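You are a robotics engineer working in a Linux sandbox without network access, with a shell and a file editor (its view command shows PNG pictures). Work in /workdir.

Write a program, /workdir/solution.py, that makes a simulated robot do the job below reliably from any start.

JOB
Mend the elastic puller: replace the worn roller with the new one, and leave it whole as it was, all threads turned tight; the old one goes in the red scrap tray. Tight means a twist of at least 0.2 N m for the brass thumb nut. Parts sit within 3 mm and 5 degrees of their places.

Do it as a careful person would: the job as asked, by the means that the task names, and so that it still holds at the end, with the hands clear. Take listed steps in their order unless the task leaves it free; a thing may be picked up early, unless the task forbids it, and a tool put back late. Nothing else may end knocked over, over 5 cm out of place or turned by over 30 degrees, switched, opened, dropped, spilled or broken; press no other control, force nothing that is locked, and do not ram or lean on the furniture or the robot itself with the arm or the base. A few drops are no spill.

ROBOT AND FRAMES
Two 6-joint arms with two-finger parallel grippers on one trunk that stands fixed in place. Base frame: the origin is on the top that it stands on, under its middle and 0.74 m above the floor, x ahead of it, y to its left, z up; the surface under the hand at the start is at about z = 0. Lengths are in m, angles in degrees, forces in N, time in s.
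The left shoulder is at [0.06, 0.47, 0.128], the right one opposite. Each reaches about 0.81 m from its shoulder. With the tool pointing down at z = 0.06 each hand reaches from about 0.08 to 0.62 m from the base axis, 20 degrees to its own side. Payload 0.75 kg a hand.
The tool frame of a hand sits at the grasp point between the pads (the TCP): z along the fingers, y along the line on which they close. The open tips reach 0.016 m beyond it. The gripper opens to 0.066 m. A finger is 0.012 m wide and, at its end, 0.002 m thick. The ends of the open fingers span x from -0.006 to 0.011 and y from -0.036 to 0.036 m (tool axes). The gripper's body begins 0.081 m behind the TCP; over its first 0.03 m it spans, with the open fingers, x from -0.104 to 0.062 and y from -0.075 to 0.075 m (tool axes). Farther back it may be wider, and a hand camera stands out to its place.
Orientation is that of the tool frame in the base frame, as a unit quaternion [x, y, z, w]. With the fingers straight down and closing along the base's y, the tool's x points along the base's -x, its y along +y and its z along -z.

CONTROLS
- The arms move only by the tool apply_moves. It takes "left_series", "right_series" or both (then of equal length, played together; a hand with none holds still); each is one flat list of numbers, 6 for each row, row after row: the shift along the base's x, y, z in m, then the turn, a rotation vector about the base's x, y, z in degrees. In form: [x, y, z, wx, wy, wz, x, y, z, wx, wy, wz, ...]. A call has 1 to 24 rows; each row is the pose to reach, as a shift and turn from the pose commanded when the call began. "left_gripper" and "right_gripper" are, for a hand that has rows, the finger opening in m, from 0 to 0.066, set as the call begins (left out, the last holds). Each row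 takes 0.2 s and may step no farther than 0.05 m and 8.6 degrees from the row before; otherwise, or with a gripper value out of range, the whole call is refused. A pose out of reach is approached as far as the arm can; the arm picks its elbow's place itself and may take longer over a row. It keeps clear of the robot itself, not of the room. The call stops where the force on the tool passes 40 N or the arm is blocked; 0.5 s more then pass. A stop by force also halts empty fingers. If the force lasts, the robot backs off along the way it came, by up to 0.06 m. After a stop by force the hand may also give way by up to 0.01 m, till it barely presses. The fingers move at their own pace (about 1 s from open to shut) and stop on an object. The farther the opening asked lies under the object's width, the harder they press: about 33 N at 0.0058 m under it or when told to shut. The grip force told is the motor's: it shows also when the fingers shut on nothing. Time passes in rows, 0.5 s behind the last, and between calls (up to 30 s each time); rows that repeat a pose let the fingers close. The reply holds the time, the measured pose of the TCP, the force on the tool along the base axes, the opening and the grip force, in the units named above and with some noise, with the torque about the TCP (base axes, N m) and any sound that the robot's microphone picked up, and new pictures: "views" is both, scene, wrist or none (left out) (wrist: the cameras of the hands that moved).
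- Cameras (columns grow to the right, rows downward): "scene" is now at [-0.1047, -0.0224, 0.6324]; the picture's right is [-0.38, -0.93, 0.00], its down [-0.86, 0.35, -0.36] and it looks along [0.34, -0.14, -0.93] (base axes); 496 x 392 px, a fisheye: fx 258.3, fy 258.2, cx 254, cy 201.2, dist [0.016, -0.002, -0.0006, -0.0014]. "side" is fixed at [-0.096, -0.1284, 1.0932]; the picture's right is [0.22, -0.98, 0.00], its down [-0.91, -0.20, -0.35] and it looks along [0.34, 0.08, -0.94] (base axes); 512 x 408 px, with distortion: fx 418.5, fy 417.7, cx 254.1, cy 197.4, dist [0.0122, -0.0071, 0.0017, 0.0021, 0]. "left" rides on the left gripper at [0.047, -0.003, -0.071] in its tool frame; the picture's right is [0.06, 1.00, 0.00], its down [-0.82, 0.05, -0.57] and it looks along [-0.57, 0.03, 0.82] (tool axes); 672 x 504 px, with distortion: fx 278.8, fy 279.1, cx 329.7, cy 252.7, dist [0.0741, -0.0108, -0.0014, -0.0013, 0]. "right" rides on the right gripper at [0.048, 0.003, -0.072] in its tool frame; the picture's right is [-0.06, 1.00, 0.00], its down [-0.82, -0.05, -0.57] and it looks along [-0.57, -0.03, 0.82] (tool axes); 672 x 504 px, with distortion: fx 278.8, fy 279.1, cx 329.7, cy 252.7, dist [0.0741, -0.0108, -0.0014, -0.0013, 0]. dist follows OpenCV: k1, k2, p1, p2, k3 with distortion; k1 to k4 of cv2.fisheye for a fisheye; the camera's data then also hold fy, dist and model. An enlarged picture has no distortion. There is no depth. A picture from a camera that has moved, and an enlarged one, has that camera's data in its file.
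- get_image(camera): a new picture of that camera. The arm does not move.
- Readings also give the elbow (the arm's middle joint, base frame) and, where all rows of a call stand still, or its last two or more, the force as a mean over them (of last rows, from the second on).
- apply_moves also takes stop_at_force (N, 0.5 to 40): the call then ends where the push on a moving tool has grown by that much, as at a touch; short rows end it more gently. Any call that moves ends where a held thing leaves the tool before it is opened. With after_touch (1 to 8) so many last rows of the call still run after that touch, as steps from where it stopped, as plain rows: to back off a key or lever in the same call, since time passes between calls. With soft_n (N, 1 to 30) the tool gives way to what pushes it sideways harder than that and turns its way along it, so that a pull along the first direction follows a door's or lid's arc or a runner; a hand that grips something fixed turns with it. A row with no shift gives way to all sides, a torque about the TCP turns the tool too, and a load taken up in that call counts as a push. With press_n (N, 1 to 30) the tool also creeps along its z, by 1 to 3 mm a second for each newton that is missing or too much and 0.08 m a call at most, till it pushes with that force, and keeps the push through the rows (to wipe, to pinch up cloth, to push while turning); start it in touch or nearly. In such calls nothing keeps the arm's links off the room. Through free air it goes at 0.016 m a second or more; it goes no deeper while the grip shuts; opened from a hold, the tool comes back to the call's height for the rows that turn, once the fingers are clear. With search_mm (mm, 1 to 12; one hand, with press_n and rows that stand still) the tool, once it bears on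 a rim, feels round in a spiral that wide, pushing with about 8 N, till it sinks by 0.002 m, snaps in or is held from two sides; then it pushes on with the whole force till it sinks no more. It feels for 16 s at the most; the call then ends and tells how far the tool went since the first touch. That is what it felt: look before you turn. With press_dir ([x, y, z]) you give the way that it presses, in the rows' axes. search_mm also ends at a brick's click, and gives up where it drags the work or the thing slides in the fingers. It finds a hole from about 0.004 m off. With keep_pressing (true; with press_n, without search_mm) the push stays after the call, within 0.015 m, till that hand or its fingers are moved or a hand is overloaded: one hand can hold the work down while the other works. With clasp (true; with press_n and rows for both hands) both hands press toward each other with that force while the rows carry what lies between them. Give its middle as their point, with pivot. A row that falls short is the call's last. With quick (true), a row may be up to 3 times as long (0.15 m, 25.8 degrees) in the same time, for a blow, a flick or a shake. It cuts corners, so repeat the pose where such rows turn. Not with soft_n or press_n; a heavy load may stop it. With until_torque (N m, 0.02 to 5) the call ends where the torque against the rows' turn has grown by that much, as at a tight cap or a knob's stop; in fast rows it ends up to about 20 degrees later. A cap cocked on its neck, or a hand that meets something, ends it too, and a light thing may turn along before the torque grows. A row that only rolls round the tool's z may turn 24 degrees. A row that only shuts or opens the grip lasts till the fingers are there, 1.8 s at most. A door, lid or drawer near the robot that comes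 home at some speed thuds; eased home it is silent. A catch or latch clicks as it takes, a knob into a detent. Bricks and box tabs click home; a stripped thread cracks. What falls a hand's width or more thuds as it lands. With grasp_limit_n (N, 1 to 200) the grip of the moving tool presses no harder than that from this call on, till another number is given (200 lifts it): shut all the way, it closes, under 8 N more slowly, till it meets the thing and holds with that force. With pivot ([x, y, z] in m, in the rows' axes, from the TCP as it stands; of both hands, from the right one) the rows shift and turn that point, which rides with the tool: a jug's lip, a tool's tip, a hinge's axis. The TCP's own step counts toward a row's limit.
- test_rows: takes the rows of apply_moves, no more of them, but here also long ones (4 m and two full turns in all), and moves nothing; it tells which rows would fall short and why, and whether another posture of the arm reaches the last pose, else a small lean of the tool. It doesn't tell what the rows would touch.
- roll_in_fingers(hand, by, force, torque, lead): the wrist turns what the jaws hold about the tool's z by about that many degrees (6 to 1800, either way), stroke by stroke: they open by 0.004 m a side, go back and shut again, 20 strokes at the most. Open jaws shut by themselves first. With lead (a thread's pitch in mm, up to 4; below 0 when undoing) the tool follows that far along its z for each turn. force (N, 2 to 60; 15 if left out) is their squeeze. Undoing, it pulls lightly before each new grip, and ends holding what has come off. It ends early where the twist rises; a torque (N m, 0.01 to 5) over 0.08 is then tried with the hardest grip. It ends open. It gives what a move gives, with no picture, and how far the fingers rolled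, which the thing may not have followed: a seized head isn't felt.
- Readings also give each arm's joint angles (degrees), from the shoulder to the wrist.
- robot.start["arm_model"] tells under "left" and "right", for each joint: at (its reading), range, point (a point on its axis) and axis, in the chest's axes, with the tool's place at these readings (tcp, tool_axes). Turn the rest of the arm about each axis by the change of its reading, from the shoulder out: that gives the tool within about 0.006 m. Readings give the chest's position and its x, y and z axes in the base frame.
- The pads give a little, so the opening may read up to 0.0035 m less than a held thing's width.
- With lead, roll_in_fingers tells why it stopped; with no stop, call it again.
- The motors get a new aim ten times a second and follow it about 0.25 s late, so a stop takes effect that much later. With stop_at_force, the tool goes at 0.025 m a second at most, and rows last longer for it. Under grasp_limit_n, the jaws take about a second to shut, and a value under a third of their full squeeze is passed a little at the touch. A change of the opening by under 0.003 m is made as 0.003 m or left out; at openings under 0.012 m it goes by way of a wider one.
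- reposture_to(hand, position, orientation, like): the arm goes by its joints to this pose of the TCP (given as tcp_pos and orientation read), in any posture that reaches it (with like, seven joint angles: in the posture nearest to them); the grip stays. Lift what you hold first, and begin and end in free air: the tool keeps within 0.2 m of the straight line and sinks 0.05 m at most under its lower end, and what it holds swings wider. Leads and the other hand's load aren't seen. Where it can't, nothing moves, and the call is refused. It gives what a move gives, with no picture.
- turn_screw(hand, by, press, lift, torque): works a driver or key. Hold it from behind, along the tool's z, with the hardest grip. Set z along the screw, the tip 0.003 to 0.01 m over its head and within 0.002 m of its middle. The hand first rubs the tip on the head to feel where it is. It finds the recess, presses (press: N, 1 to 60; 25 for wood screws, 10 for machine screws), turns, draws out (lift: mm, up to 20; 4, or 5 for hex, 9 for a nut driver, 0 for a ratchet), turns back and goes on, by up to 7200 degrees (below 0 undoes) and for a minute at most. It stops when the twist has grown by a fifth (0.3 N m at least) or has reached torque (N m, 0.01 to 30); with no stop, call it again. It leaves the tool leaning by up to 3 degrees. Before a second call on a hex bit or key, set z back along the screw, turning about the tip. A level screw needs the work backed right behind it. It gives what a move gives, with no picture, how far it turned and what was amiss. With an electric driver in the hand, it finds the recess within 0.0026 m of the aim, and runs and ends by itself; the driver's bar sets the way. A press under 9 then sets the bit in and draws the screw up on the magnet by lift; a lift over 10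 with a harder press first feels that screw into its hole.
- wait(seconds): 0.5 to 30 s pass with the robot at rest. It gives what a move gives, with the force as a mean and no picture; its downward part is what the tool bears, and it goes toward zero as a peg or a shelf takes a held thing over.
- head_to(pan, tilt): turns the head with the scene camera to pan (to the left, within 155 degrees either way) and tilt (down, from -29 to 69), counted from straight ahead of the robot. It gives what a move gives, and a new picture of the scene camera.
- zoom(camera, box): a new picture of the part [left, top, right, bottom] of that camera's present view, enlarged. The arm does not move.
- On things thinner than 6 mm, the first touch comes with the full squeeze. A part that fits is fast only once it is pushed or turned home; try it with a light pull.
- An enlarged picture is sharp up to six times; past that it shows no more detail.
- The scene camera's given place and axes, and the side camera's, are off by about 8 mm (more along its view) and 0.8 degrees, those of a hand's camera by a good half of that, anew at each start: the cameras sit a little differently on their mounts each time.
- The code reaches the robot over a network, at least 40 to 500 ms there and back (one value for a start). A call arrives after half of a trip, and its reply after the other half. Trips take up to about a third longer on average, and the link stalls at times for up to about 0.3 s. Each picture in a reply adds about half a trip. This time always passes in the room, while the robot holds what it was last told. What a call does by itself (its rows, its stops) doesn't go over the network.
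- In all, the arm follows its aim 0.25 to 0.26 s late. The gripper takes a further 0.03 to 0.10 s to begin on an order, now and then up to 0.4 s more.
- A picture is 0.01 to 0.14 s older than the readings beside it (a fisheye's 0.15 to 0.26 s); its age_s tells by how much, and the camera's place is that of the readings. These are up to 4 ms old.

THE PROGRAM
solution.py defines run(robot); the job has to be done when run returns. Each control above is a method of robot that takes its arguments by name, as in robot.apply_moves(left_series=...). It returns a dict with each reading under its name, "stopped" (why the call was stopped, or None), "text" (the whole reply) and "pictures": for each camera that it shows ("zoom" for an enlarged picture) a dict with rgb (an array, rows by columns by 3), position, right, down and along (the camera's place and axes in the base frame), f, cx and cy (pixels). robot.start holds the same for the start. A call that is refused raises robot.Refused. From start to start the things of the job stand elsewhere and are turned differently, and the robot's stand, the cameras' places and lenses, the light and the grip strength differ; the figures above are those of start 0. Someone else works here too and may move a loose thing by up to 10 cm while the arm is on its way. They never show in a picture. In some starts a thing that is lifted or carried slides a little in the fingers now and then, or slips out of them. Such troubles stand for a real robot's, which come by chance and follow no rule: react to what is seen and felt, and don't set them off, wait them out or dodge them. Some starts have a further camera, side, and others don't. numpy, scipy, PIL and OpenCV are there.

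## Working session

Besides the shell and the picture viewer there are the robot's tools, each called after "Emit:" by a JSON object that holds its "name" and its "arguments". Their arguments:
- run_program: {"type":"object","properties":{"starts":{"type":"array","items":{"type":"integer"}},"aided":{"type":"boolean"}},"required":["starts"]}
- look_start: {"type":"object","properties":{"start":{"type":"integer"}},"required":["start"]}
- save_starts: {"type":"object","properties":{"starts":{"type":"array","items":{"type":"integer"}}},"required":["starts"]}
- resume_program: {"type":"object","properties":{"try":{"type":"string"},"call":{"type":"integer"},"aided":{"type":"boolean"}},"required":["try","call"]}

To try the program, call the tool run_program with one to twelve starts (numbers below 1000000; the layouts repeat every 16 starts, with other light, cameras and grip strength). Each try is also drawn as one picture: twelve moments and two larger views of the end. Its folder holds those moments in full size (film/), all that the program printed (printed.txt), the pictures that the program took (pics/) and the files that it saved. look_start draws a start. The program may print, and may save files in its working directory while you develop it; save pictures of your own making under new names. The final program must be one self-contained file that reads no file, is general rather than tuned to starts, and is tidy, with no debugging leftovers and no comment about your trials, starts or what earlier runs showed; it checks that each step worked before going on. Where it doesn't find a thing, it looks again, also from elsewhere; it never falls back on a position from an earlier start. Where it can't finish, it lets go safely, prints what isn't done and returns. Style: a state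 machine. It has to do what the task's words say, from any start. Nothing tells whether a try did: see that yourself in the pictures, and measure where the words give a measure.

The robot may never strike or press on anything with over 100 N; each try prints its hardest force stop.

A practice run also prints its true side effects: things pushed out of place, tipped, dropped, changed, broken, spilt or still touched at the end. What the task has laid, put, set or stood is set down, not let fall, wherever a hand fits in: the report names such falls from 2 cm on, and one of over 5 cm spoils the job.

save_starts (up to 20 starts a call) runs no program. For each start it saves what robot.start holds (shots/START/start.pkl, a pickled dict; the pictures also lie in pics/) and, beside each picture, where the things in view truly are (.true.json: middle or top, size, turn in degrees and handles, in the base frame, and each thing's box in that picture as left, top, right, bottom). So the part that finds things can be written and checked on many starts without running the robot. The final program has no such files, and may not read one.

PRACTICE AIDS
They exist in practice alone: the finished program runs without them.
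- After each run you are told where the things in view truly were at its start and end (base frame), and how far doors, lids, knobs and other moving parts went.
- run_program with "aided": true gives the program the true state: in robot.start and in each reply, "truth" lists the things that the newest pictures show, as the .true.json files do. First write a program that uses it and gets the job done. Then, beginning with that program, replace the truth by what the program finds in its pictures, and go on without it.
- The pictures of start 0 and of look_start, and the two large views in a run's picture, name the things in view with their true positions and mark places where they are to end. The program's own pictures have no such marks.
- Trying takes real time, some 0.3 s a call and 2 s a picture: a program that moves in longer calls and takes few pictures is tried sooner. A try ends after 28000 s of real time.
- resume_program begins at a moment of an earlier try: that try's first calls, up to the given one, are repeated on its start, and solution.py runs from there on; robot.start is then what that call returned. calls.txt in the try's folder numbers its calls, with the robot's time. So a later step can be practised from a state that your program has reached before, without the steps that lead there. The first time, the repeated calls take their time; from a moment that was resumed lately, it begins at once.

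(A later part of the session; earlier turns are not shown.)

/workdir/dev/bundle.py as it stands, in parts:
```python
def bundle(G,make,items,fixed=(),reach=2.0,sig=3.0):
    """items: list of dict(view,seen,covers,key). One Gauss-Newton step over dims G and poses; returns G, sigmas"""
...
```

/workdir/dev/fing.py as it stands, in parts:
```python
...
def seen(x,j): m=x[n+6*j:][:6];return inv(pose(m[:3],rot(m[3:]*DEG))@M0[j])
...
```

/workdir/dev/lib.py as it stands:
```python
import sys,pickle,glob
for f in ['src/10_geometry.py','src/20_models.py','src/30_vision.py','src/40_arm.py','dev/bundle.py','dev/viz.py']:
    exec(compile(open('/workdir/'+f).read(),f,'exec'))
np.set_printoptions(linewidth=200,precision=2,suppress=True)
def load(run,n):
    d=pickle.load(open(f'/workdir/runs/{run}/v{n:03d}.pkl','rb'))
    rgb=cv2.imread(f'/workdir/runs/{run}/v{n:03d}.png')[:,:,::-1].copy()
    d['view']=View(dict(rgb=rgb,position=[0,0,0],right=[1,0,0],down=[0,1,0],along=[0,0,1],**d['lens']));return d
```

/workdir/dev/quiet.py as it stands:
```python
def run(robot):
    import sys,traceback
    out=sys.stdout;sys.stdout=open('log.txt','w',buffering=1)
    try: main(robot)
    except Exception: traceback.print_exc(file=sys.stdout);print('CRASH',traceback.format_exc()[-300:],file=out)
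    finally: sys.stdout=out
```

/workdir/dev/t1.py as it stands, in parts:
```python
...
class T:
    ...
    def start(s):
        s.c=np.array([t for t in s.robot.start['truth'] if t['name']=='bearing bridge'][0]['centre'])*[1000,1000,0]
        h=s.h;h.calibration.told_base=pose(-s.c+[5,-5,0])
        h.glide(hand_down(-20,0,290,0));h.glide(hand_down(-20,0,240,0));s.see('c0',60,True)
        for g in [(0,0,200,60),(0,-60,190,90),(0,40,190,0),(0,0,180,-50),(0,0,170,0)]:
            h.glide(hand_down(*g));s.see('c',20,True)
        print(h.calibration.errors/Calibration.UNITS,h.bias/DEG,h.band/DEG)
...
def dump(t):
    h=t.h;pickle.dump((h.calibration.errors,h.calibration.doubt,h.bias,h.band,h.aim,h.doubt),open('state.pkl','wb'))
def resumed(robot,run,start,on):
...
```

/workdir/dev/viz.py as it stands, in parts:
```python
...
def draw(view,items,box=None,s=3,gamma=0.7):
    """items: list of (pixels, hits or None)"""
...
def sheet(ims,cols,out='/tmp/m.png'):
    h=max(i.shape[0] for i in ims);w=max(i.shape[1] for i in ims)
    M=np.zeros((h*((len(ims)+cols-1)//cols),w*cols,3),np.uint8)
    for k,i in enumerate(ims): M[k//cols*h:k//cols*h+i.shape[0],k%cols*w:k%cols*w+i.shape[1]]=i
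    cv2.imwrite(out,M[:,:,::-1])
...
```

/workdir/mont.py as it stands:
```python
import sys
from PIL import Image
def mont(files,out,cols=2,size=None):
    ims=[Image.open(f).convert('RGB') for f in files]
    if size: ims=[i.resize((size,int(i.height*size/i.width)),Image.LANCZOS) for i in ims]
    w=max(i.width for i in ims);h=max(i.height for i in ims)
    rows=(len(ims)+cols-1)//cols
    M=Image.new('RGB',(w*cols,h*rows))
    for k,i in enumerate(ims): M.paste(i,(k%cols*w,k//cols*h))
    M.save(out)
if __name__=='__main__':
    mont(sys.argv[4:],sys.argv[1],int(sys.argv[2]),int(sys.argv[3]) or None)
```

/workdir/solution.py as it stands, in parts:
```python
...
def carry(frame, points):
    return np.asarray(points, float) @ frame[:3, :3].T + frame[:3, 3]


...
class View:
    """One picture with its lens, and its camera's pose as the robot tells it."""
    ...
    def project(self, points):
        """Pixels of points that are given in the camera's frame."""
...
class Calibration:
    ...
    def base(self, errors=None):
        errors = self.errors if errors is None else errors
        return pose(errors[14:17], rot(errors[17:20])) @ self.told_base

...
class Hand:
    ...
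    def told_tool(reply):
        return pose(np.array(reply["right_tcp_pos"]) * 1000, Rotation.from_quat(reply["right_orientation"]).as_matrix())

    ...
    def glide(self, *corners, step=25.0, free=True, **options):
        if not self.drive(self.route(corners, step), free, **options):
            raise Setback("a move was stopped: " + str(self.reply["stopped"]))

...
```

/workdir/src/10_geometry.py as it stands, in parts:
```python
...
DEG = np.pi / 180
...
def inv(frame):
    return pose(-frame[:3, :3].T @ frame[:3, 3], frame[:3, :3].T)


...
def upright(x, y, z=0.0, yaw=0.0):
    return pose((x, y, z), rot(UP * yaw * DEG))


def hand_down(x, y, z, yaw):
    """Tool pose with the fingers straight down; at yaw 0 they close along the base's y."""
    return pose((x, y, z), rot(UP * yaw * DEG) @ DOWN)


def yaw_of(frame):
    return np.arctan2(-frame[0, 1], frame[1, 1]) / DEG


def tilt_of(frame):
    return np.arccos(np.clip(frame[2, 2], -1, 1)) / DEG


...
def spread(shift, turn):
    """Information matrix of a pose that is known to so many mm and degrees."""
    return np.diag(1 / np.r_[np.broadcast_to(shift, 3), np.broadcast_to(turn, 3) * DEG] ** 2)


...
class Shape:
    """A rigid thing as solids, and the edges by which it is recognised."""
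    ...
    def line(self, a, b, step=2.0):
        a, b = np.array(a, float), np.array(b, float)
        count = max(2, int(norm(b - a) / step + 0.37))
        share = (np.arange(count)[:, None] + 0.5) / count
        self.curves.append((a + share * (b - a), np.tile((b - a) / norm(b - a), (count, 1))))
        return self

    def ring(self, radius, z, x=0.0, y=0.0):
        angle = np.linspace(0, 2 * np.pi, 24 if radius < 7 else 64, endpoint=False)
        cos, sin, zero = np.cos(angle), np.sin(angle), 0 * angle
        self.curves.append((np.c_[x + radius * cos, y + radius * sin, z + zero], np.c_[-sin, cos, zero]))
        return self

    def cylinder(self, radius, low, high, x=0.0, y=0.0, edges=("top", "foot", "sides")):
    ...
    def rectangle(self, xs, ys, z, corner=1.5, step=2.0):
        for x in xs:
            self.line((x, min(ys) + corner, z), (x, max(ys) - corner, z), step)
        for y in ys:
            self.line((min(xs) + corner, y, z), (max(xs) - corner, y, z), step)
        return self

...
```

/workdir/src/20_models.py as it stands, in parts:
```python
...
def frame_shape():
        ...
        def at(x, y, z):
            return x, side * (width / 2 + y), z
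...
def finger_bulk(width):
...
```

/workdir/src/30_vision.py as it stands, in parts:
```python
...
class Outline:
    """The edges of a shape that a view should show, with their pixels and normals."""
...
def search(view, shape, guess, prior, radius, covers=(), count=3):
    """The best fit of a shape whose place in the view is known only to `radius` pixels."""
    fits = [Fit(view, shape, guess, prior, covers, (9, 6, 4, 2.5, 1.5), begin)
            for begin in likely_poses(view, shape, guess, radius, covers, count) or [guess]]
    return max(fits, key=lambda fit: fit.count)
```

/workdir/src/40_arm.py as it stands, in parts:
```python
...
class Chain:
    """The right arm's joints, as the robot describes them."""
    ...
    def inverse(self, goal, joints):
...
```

View /tmp/m.png

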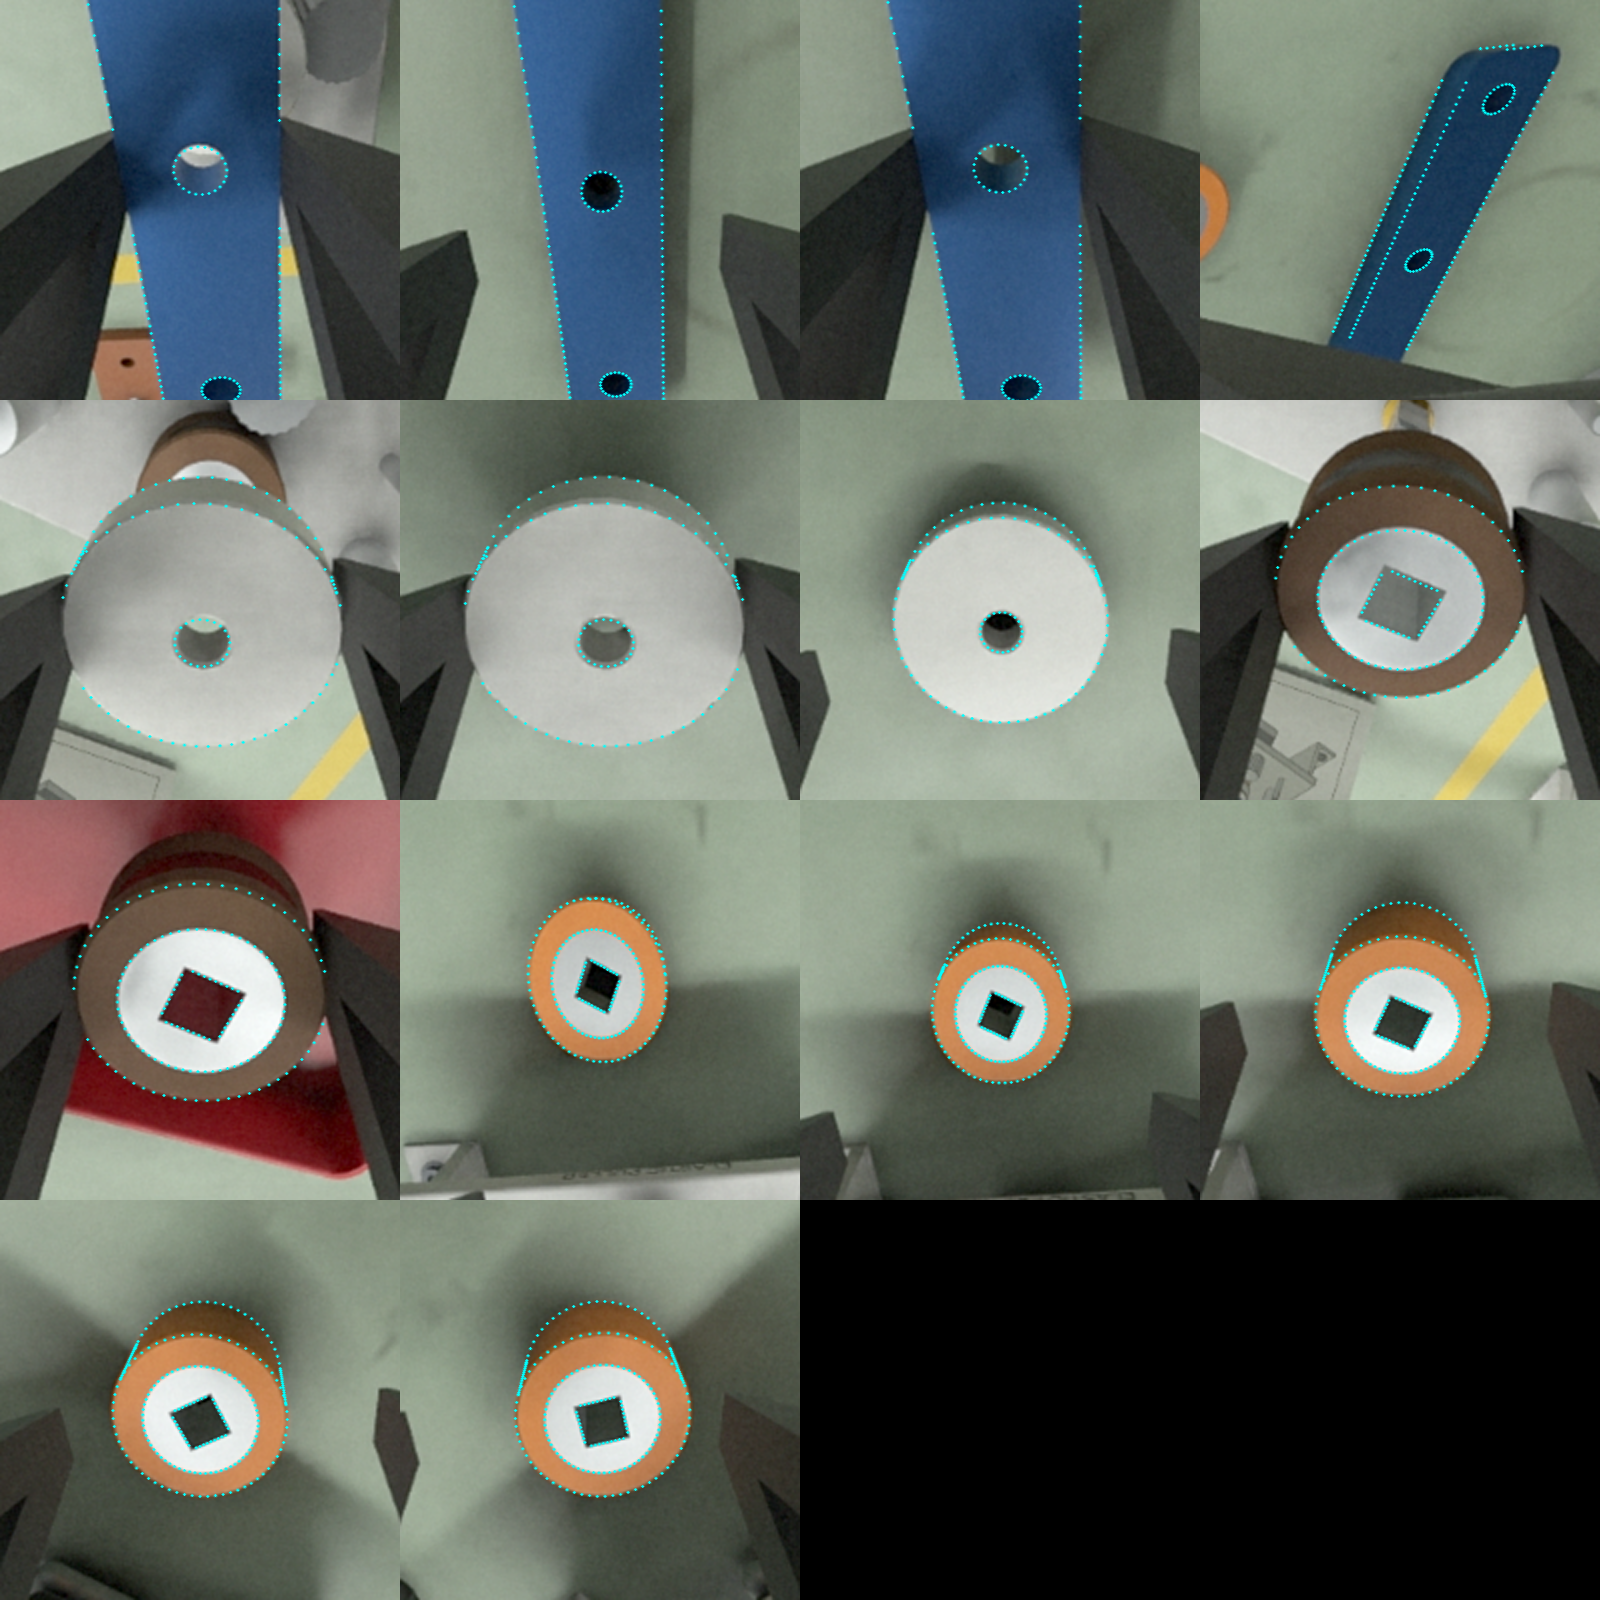

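```bash
cd /workdir; cat > dev/m4.py <<'EOF'
exec(open('/workdir/dev/lib.py').read())
def make(G,key):
    s=Shape()
    if key=='flange': s.cylinder(G['fr'],G['f0'],11.2,edges=('foot','sides')).cylinder(G['ft'],11.2,12,edges=['top']).ring(G['fh'],12)
    if key=='roller':
        a=G['a'];s.cylinder(G['rr'],G['r0'],25,edges=('foot','sides')).cylinder(G['rt'],25,G['rz'],edges=['top']).ring(G['hub'],26).rectangle((-a,a),(-a,a),26,.8,1)
    if key=='worn':
        a=G['wa'];s.cylinder(G['wr'],G['w0'],G['wz'],edges=('top','foot')).ring(G['whub'],26).rectangle((-a,a),(-a,a),26,.8,1)
    if key=='tray':
        s.rectangle((-G['tx'],G['tx']),(-G['ty'],G['ty']),30,8,3).rectangle((-G['ix'],G['ix']),(-G['iy'],G['iy']),30,8,3)
    return s
G=dict(fr=23,f0=0,ft=22.5,fh=4.5,rr=20,r0=0,rt=19.6,rz=26,hub=13.2,a=5.3,wr=19.4,w0=0,wz=26,whub=13.2,wa=5.3,tx=55,ty=45,ix=52,iy=42)
items=[]
def add(n,key,at,run='013_start3',zs=.1):
    d=load(run,n);cov=[(finger_bulk(d['width']),inv(d['seat']),1.)];g=d['seen']@at
    if key=='tray' or at[2,3]<5: cov.append((frame_shape(),d['seen'],1))
    f=search(d['view'],make(G,key),g,spread([1,1,.02],[.02,.02,1]),8,cov)
    items.append(dict(view=d['view'],seen=f.seen,covers=cov,key=key,prior=spread([3,3,.005],[.005,.005,2]),world=inv(d['seen'])))
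for n in (9,10,11,12): add(n,'flange',upright(0,0,92))
add(15,'flange',upright(-130,-200,0));add(28,'flange',upright(-130,-200,0))
for n in (16,17,18,19): add(n,'worn',upright(0,0,66))
add(22,'worn',upright(33,-195,4,-30));add(24,'worn',upright(33,-195,4,-30))
for n in (29,32,33,34,35,26,28): add(n,'roller',upright(-95.5,-11,0,-29))
for n in (1,9,10,22,23,28): add(n,'tray',upright(33,-195,0,67))
for r in (3,3,2,2,1.5,1.5,1.5):
    G,S,rms=bundle(G,make,items,reach=r)
print(round(rms,2),{k:round(float(v),2) for k,v in G.items()})
ims=[]
for it in items:
    o=Outline(it['view'],make(G,it['key']),it['seen'],it['covers']);c=o.pixels.mean(0).astype(int).clip(80,[592,424]);ims.append(draw(it['view'],[(o.pixels,None)],(c[0]-80,c[1]-80,c[0]+80,c[1]+80),2))
    w=it['world']@it['seen'];print(it['key'],w[:3,3],round(yaw_of(w),1),round(tilt_of(w),1))
sheet(ims,5)
EOF
python3 dev/m4.py
cat > dev/l1.py <<'EOF'
exec(open('/workdir/dev/lib.py').read())
import json
for s in range(16):
    T={}
    for f in glob.glob(f'/workdir/shots/{s}/pics/*.true.json'):
        for t in json.load(open(f))['things']:
            if 'centre' in t: T[t['name']]=t
    st=pickle.load(open(f'/workdir/shots/{s}/start.pkl','rb'))
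    print(s,*[(k[:6],T[k]['centre'][:2],T[k]['yaw']) for k in ('bearing bridge','new roller','worn roller','scrap tray','elastic puller leaflet') if k in T],st['head pan, tilt'],st['right_tcp_pos'])
c=Chain(st);print(c.limits/DEG,c.points,c.axes)
for z in (20,120,190,300):
  ok=[]
  for r in range(100,800,10):
    try:
        q=c.inverse(hand_down(60+r*.6,-470+r*.8,z,0),c.home)
        if ((q>c.limits[:,0])&(q<c.limits[:,1])).all(): ok.append(r)
    except Setback: pass
  print(z,ok[0],ok[-1])
EOF
python3 dev/l1.py
```

```text
0.27 {'fr': 23.03, 'f0': 0.41, 'ft': 22.63, 'fh': 5.02, 'rr': 19.98, 'r0': 0.68, 'rt': 19.46, 'rz': 26.33, 'hub': 13.12, 'a': 5.1, 'wr': 19.46, 'w0': -1.83, 'wz': 25.59, 'whub': 13.13, 'wa': 5.2, 'tx': 54.71, 'ty': 44.99, 'ix': 52.33, 'iy': 42.52}
flange [-0.08 -0.04 92.  ] 0.0 0.0
flange [ 0.02  0.04 92.  ] -0.0 0.0
flange [ 0.19 -0.08 92.  ] 0.0 0.0
flange [ 0.23  0.48 92.  ] 0.0 0.0
flange [-130.03 -199.77    0.  ] -0.0 0.0
flange [-131.   -200.31    0.  ] -0.0 0.0
worn [ 0.05 -0.03 66.  ] 0.5 0.0
worn [ 0.16  0.03 66.  ] 0.4 0.0
worn [ 0.27  0.   66.  ] 0.1 0.0
worn [ 0.11  0.51 65.99] 0.2 0.0
worn [  33.26 -195.68    4.  ] -29.7 0.0
worn [  33.34 -195.86    4.  ] -29.5 0.0
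roller [-95.55 -10.85  -0.  ] -28.6 0.0
roller [-95.61 -10.98  -0.  ] -28.5 0.0
roller [-95.66 -11.12  -0.  ] -28.4 0.0
roller [-95.67 -11.14  -0.  ] -28.7 0.0
roller [-95.8  -10.63  -0.  ] -28.4 0.0
roller [-95.59 -10.97  -0.  ] -28.9 0.0
roller [-95.67 -10.97  -0.  ] -28.4 0.0
tray [  34.18 -194.83    0.  ] 67.1 0.0
tray [  33.94 -195.42    0.  ] 67.2 0.0
tray [  34.2  -195.34    0.  ] 67.2 0.0
tray [  32.82 -197.42    0.  ] 67.1 0.0
tray [  34.35 -194.69   -0.  ] 67.1 0.0
tray [  34.36 -194.41   -0.  ] 67.1 0.0
0 ('bearin', [0.295, -0.11], -90.0) ('new ro', [0.282, 0.016], 30.0) ('worn r', [0.295, -0.11], -90.0) ('scrap ', [0.156, -0.19], 148.0) ('elasti', [0.519, -0.174], -96.0) [-22.1, 68.8] [0.3491, -0.3913, 0.2865]
1 ('bearin', [0.295, -0.11], -90.0) ('new ro', [0.345, 0.016], -22.0) ('worn r', [0.295, -0.11], -90.0) ('scrap ', [0.172, -0.095], 27.0) ('elasti', [0.521, -0.273], -93.0) [-10.2, 68.8] [0.2828, -0.2133, 0.3151]
2 ('bearin', [0.345, -0.16], -90.0) ('new ro', [0.414, -0.105], -99.0) ('worn r', [0.345, -0.16], -90.0) ('scrap ', [0.21, -0.151], 149.0) ('elasti', [0.599, -0.325], -94.0) [-18.7, 56.2] [0.3068, -0.2854, 0.3327]
3 ('bearin', [0.345, -0.11], -90.0) ('new ro', [0.25, -0.121], -29.0) ('scrap ', [0.378, -0.305], 67.0) ('elasti', [0.605, -0.264], -90.0) [-7.8, 62.0] [0.3685, -0.4655, 0.2864]
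4 ('bearin', [0.345, -0.11], -90.0) ('new ro', [0.21, -0.112], 128.0) ('worn r', [0.345, -0.11], -90.0) ('scrap ', [0.421, -0.199], -91.0) ('elasti', [0.59, -0.249], -92.0) [-12.9, 59.7] [0.3267, -0.3464, 0.3308]
5 ('bearin', [0.295, -0.11], -90.0) ('new ro', [0.211, 0.037], -50.0) ('worn r', [0.295, -0.11], -90.0) ('scrap ', [0.115, -0.154], 18.0) ('elasti', [0.491, -0.214], -86.0) [-22.0, 68.8] [0.2801, -0.3117, 0.3426]
6 ('bearin', [0.295, -0.11], -90.0) ('new ro', [0.191, -0.069], 155.0) ('worn r', [0.295, -0.11], -90.0) ('scrap ', [0.191, -0.21], -89.0) ('elasti', [0.524, -0.253], -79.0) [-16.6, 61.4] [0.2971, -0.2952, 0.3502]
7 ('bearin', [0.295, -0.11], -90.0) ('new ro', [0.145, -0.023], -51.0) ('worn r', [0.295, -0.11], -90.0) ('scrap ', [0.141, -0.189], -103.0) ('elasti', [0.526, -0.296], -92.0) [-45.5, 48.7] [0.2855, -0.3799, 0.3535]
8 ('bearin', [0.345, -0.11], -90.0) ('new ro', [0.17, -0.001], -72.0) ('worn r', [0.345, -0.11], -90.0) ('scrap ', [0.196, -0.232], -169.0) ('elasti', [0.538, -0.189], -78.0) [-19.1, 68.8] [0.3212, -0.3921, 0.3436]
9 ('bearin', [0.345, -0.11], -90.0) ('new ro', [0.271, 0.027], 76.0) ('worn r', [0.345, -0.11], -90.0) ('scrap ', [0.195, -0.135], -162.0) ('elasti', [0.547, -0.304], -86.0) [-25.6, 39.9] [0.3601, -0.3662, 0.2865]
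10 ('bearin', [0.295, -0.11], -90.0) ('new ro', [0.302, 0.017], 67.0) ('worn r', [0.295, -0.11], -90.0) ('scrap ', [0.118, -0.124], -97.0) ('elasti', [0.48, -0.238], -95.0) [-1.6, 68.8] [0.2771, -0.3142, 0.3335]
11 ('bearin', [0.245, -0.16], -90.0) ('new ro', [0.183, -0.017], -24.0) ('worn r', [0.245, -0.16], -90.0) ('elasti', [0.434, -0.33], -92.0) [-24.0, 68.8] [0.2553, -0.3893, 0.3833]
12 ('bearin', [0.345, -0.16], -90.0) ('new ro', [0.197, -0.062], 23.0) ('worn r', [0.345, -0.16], -90.0) ('scrap ', [0.218, -0.206], -20.0) ('elasti', [0.538, -0.262], -99.0) [-49.2, 53.2] [0.2811, -0.3103, 0.3293]
13 ('bearin', [0.295, -0.11], -90.0) ('new ro', [0.2, -0.032], -114.0) ('worn r', [0.295, -0.11], -90.0) ('scrap ', [0.116, -0.198], -59.0) ('elasti', [0.464, -0.231], -91.0) [-5.4, 68.8] [0.3077, -0.3236, 0.2863]
14 ('bearin', [0.295, -0.11], -90.0) ('new ro', [0.245, -0.224], -55.0) ('worn r', [0.295, -0.11], -90.0) ('scrap ', [0.129, -0.202], 18.0) ('elasti', [0.531, -0.275], -81.0) [11.8, 44.4] [0.2878, -0.3755, 0.34]
15 ('bearin', [0.295, -0.11], -90.0) ('new ro', [0.26, 0.03], -92.0) ('worn r', [0.295, -0.11], -90.0) ('scrap ', [0.162, -0.19], -77.0) ('elasti', [0.471, -0.293], -83.0) [-33.5, 68.8] [0.3664, -0.3081, 0.2853]
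[[-175.  175.]
 [-104.   70.]
 [   2.  178.]
 [-175.  175.]
 [-105.  126.]
 [-175.  175.]] [[  60.  -470.    79.9]
 [  60.  -470.   127.9]
 [ 109.4 -443.8  428.6]
 [ 283.  -351.9  466.2]
 [ 369.8 -306.   485. ]
 [ 366.2 -308.1  285.3]] [[ 0.    0.    1.  ]
 [-0.47  0.88  0.  ]
 [-0.47  0.88  0.  ]
 [ 0.87  0.46  0.19]
 [-0.47  0.88 -0.  ]
 [-0.02 -0.01 -1.  ]]
20 100 590
120 100 570
190 100 540
300 100 470
```

View /tmp/m.png

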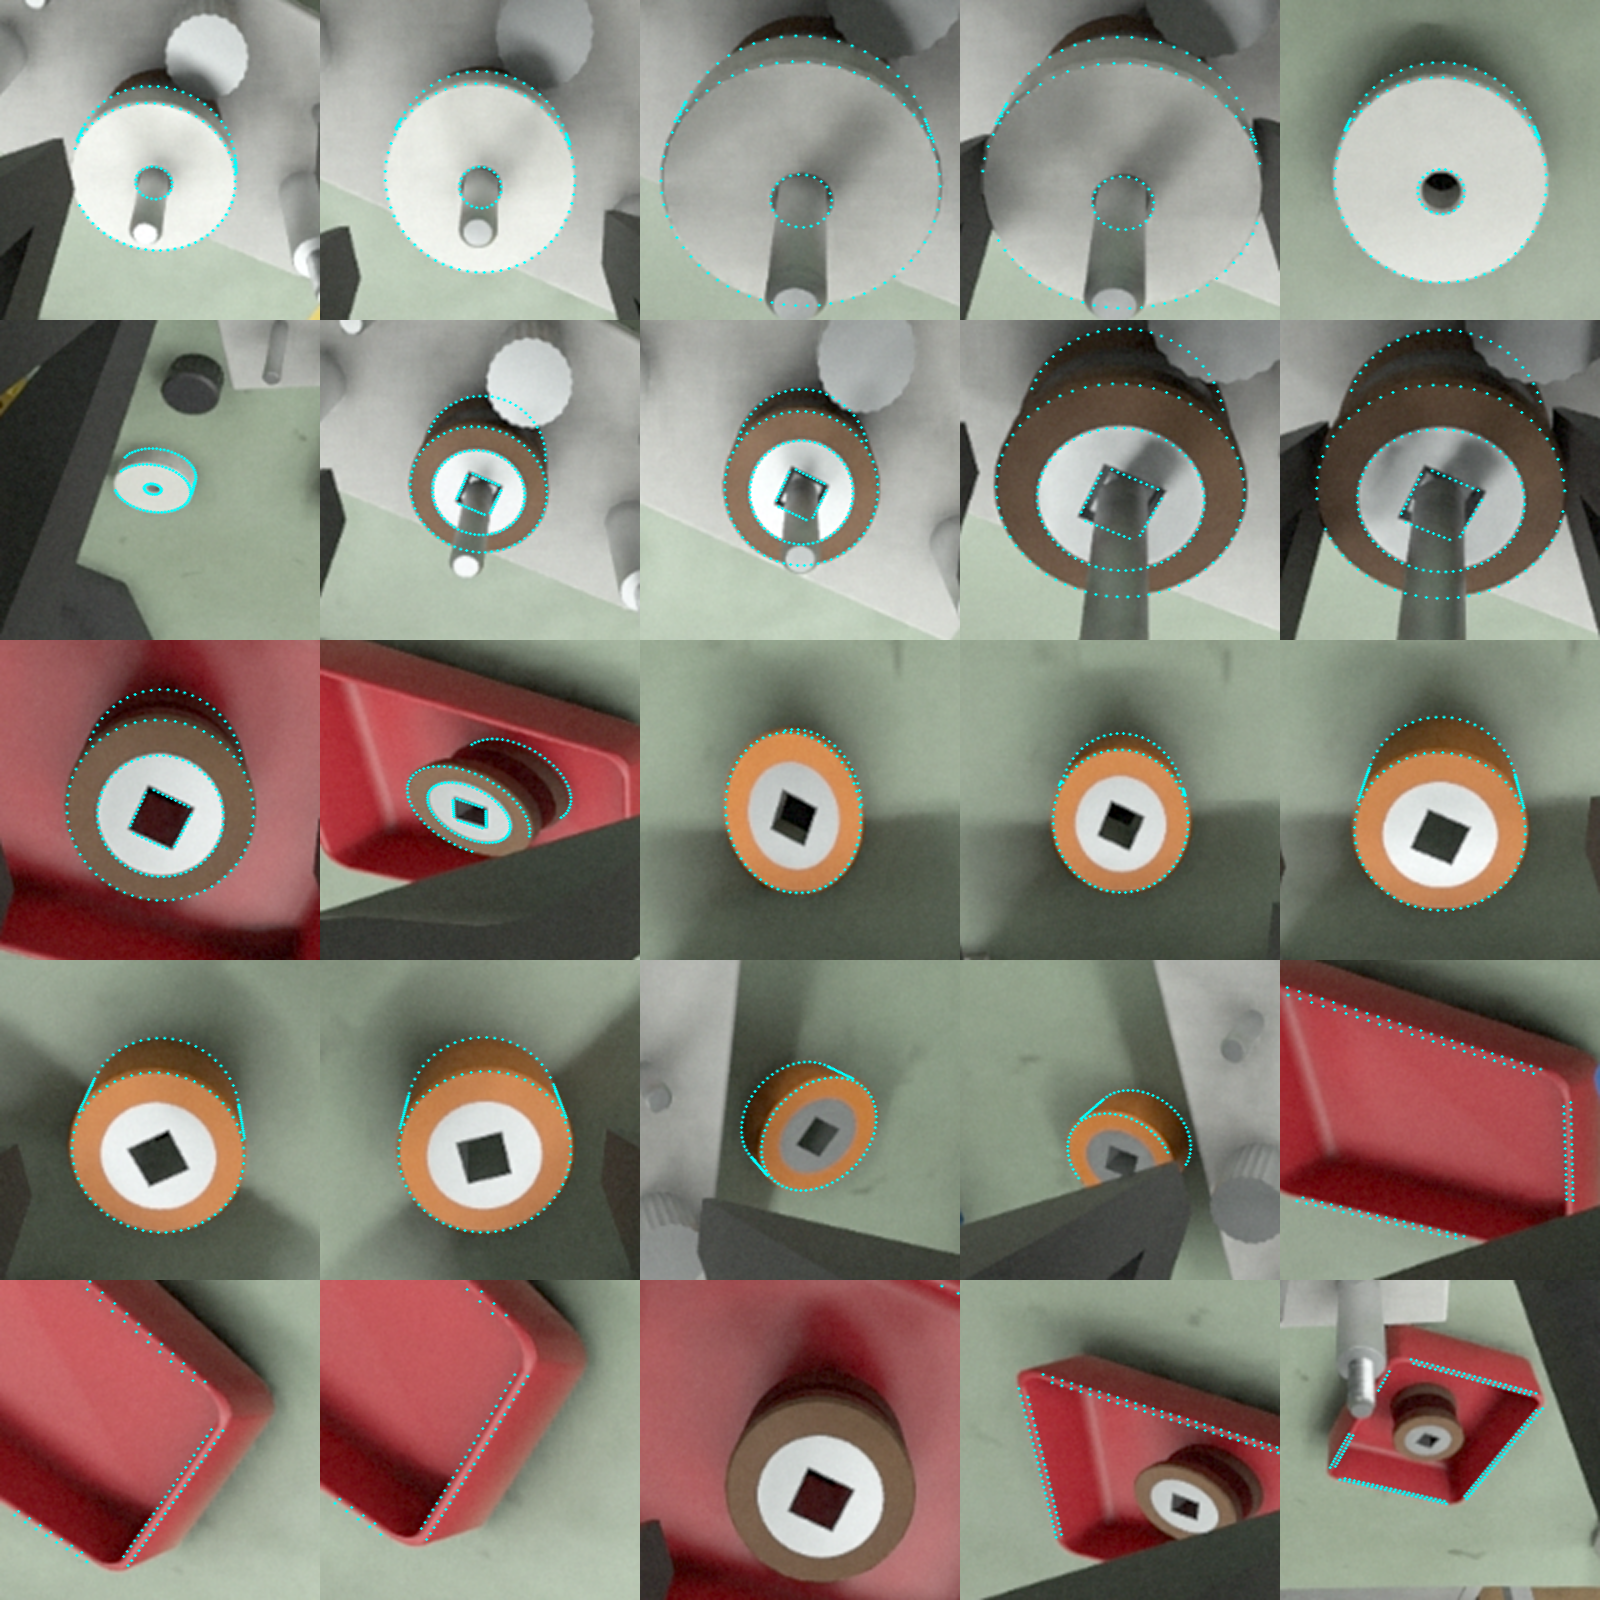

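```bash
cd /workdir; ls runs/013_start3/film; cat > dev/t2b.py <<'EOF'
def main(robot):
    t=resumed(robot,'013_start3',3,[]);h=t.h
    robot.head_to(pan=-20,tilt=45)
    for i,g in enumerate([(-60,-60,230,90),(-60,-60,230,0),(-60,-60,230,180)]):
        h.glide(hand_down(-60,-60,230,90));h.glide(hand_down(*g))
        p=robot.get_image(camera='scene')['pictures']['scene'];v=View(p)
        told=h.told_tool(h.reply);c=v.project(carry(inv(v.told),carry(told,[[0,0,-70]])))[0]
        z=robot.zoom(camera='scene',box=[int(c[0]-90),int(c[1]-75),int(c[0]+90),int(c[1]+75)])['pictures']['zoom']
        cv2.imwrite(f'z{i}.png',z['rgb'][:,:,::-1]);pickle.dump(({k:z[k] for k in z if k!='rgb'},told,inv(h.calibration.base())@h.tool),open(f'z{i}.pkl','wb'))
EOF
cat src/10* src/20* src/30* src/40* dev/t1.py dev/t2b.py dev/quiet.py > solution.py
```

```text
00_0s.png
01_38s.png
02_60s.png
03_94s.png
04_119s.png
05_167s.png
06_208s.png
07_291s.png
08_360s.png
09_496s.png
10_583s.png
11_650s.png
```

Emit:
{"name": "resume_program", "arguments": {"try": "013_start3", "call": 457}}

```text
start 3: the program ran to its end; ended at 670 s after 13 calls; force stops 0; side effects: none; picture: runs/014_start3/film.png
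truly, at the start (base frame, m): new roller middle [0.25, -0.121, 0.013], turned -29.0 degrees; side flange middle [0.345, -0.11, 0.098], turned -90.0 degrees; bearing bridge middle [0.345, -0.11, 0.111], turned -90.0 degrees; brass thumb nut middle [0.345, -0.056, 0.125], turned -90.0 degrees; brass thumb nut middle [0.345, -0.164, 0.125], turned -90.0 degrees; hand wheel middle [0.345, -0.11, 0.128], turned -90.0 degrees; red scrap tray top [0.378, -0.305, 0.004], turned 67.0 degrees; cartridge heater middle [0.358, 0.425, 0.03], turned -90.0 degrees; cartridge heater middle [0.322, 0.425, 0.03], turned -90.0 degrees; cartridge heater middle [0.286, 0.425, 0.03], turned -90.0 degrees; scrap tray middle [0.378, -0.305, 0.015], turned 67.0 degrees; cup die leaflet middle [0.604, 0.285, 0.133], turned -90.0 degrees; elastic puller leaflet middle [0.605, -0.264, 0.133], turned -90.0 degrees; ceramic spacer middle [0.335, 0.16, 0.014], turned -90.0 degrees; ceramic spacer middle [0.28, 0.16, 0.014], turned -90.0 degrees; insulating plate middle [0.41, 0.125, 0.011], turned -90.0 degrees
truly, at the end (base frame, m): new roller middle [0.25, -0.121, 0.013], turned -29.0 degrees; side flange middle [0.216, -0.31, 0.006], turned -111.0 degrees; bearing bridge middle [0.145, -0.093, 0.005], turned -90.0 degrees; brass thumb nut middle [0.155, -0.229, 0.009], turned -63.0 degrees; brass thumb nut middle [0.203, -0.23, 0.009], turned -47.0 degrees; hand wheel middle [0.255, -0.23, 0.009], turned -90.0 degrees; worn roller middle [0.379, -0.305, 0.017], turned -120.0 degrees; red scrap tray top [0.38, -0.304, 0.004], turned 67.0 degrees; cartridge heater middle [0.358, 0.425, 0.03], turned -90.0 degrees; cartridge heater middle [0.322, 0.425, 0.03], turned -90.0 degrees;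 cartridge heater middle [0.286, 0.425, 0.03], turned -90.0 degrees; scrap tray middle [0.38, -0.304, 0.015], turned 67.0 degrees; cup die leaflet middle [0.604, 0.285, 0.133], turned -90.0 degrees; steel thumb nut middle [0.28, 0.1, 0.012], turned -90.0 degrees; steel thumb nut middle [0.335, 0.1, 0.012], turned -90.0 degrees; elastic puller leaflet middle [0.605, -0.264, 0.133], turned -90.0 degrees
```

```bash
cd /workdir
cd runs/014_start3; cat log.txt; python3 ../../mont.py /tmp/m.png 3 0 z0.png z1.png z2.png
```

```text
(no output)
```

View /tmp/m.png

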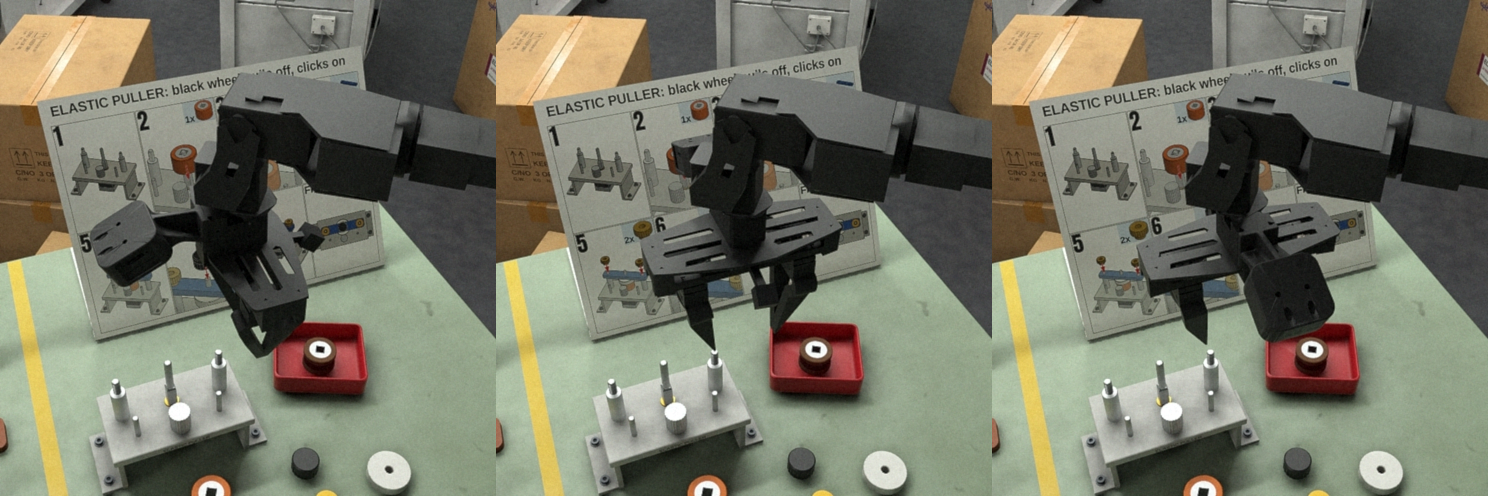

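```bash
cd /workdir; cat > dev/m5.py <<'EOF'
exec(open('/workdir/dev/lib.py').read())
ims=[]
def edges(xs,ys,zs):
    s=Shape()
    for z in zs: s.rectangle(xs,ys,z,0,3)
    for x in xs:
        for y in ys: s.line((x,y,zs[0]),(x,y,zs[1]),3)
    return np.vstack([p for p,_ in s.curves])
P=np.vstack([edges((-34,34),(-75,75),(-111,-81)),edges((-104,-45),(-26,26),(-140,-81)),edges((38,62),(-12,14),(-90,-65))])
for i in range(3):
    lens,told,true=pickle.load(open(f'runs/014_start3/z{i}.pkl','rb'))
    v=View(dict(rgb=cv2.imread(f'runs/014_start3/z{i}.png')[:,:,::-1].copy(),**lens))
    base=true@inv(hand_down(-60,-60,230,[90,0,180][i]))
    if i==0:
        f=search(v,frame_shape(),inv(v.told)@base,spread(15,1.5),40);print(f.share);seen=f.seen
    tool=seen@inv(base)@true
    F=np.vstack([s.corners for s in finger_bulk(54).solids])
    ims.append(draw(v,[(v.project(carry(tool,P)),None),(v.project(carry(tool,F)),np.zeros(len(F)))],(60,120,380,400),2,.5))
sheet(ims,3)
EOF
python3 dev/m5.py
```

```text
0.9324703
```

View /tmp/m.png

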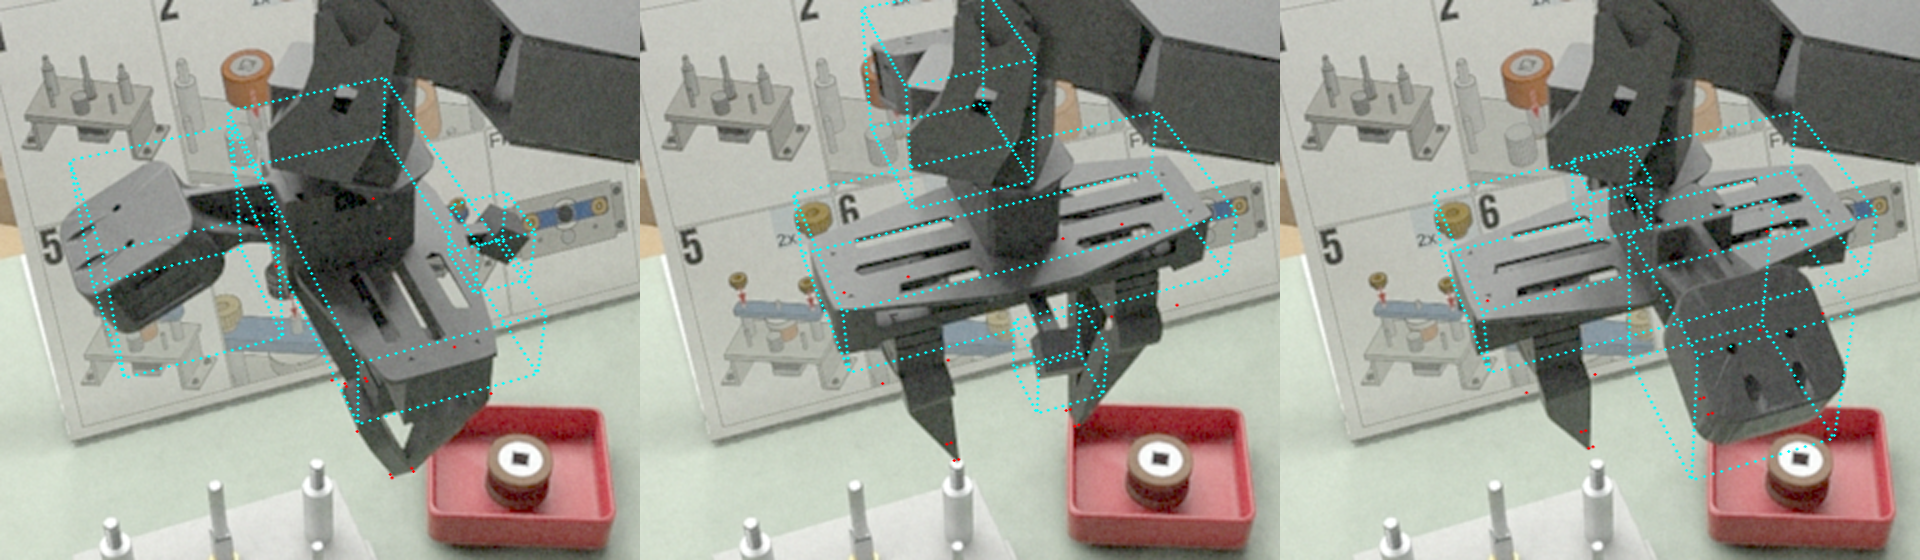

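```bash
cd /workdir
python3 mont.py /tmp/m.png 4 0 $(for s in 0 1 2 3 4 5 6 7 8 9 10 11 12 13 14 15; do echo shots/$s/pics/000_scene.png; done)
```

```text
(no output)
```

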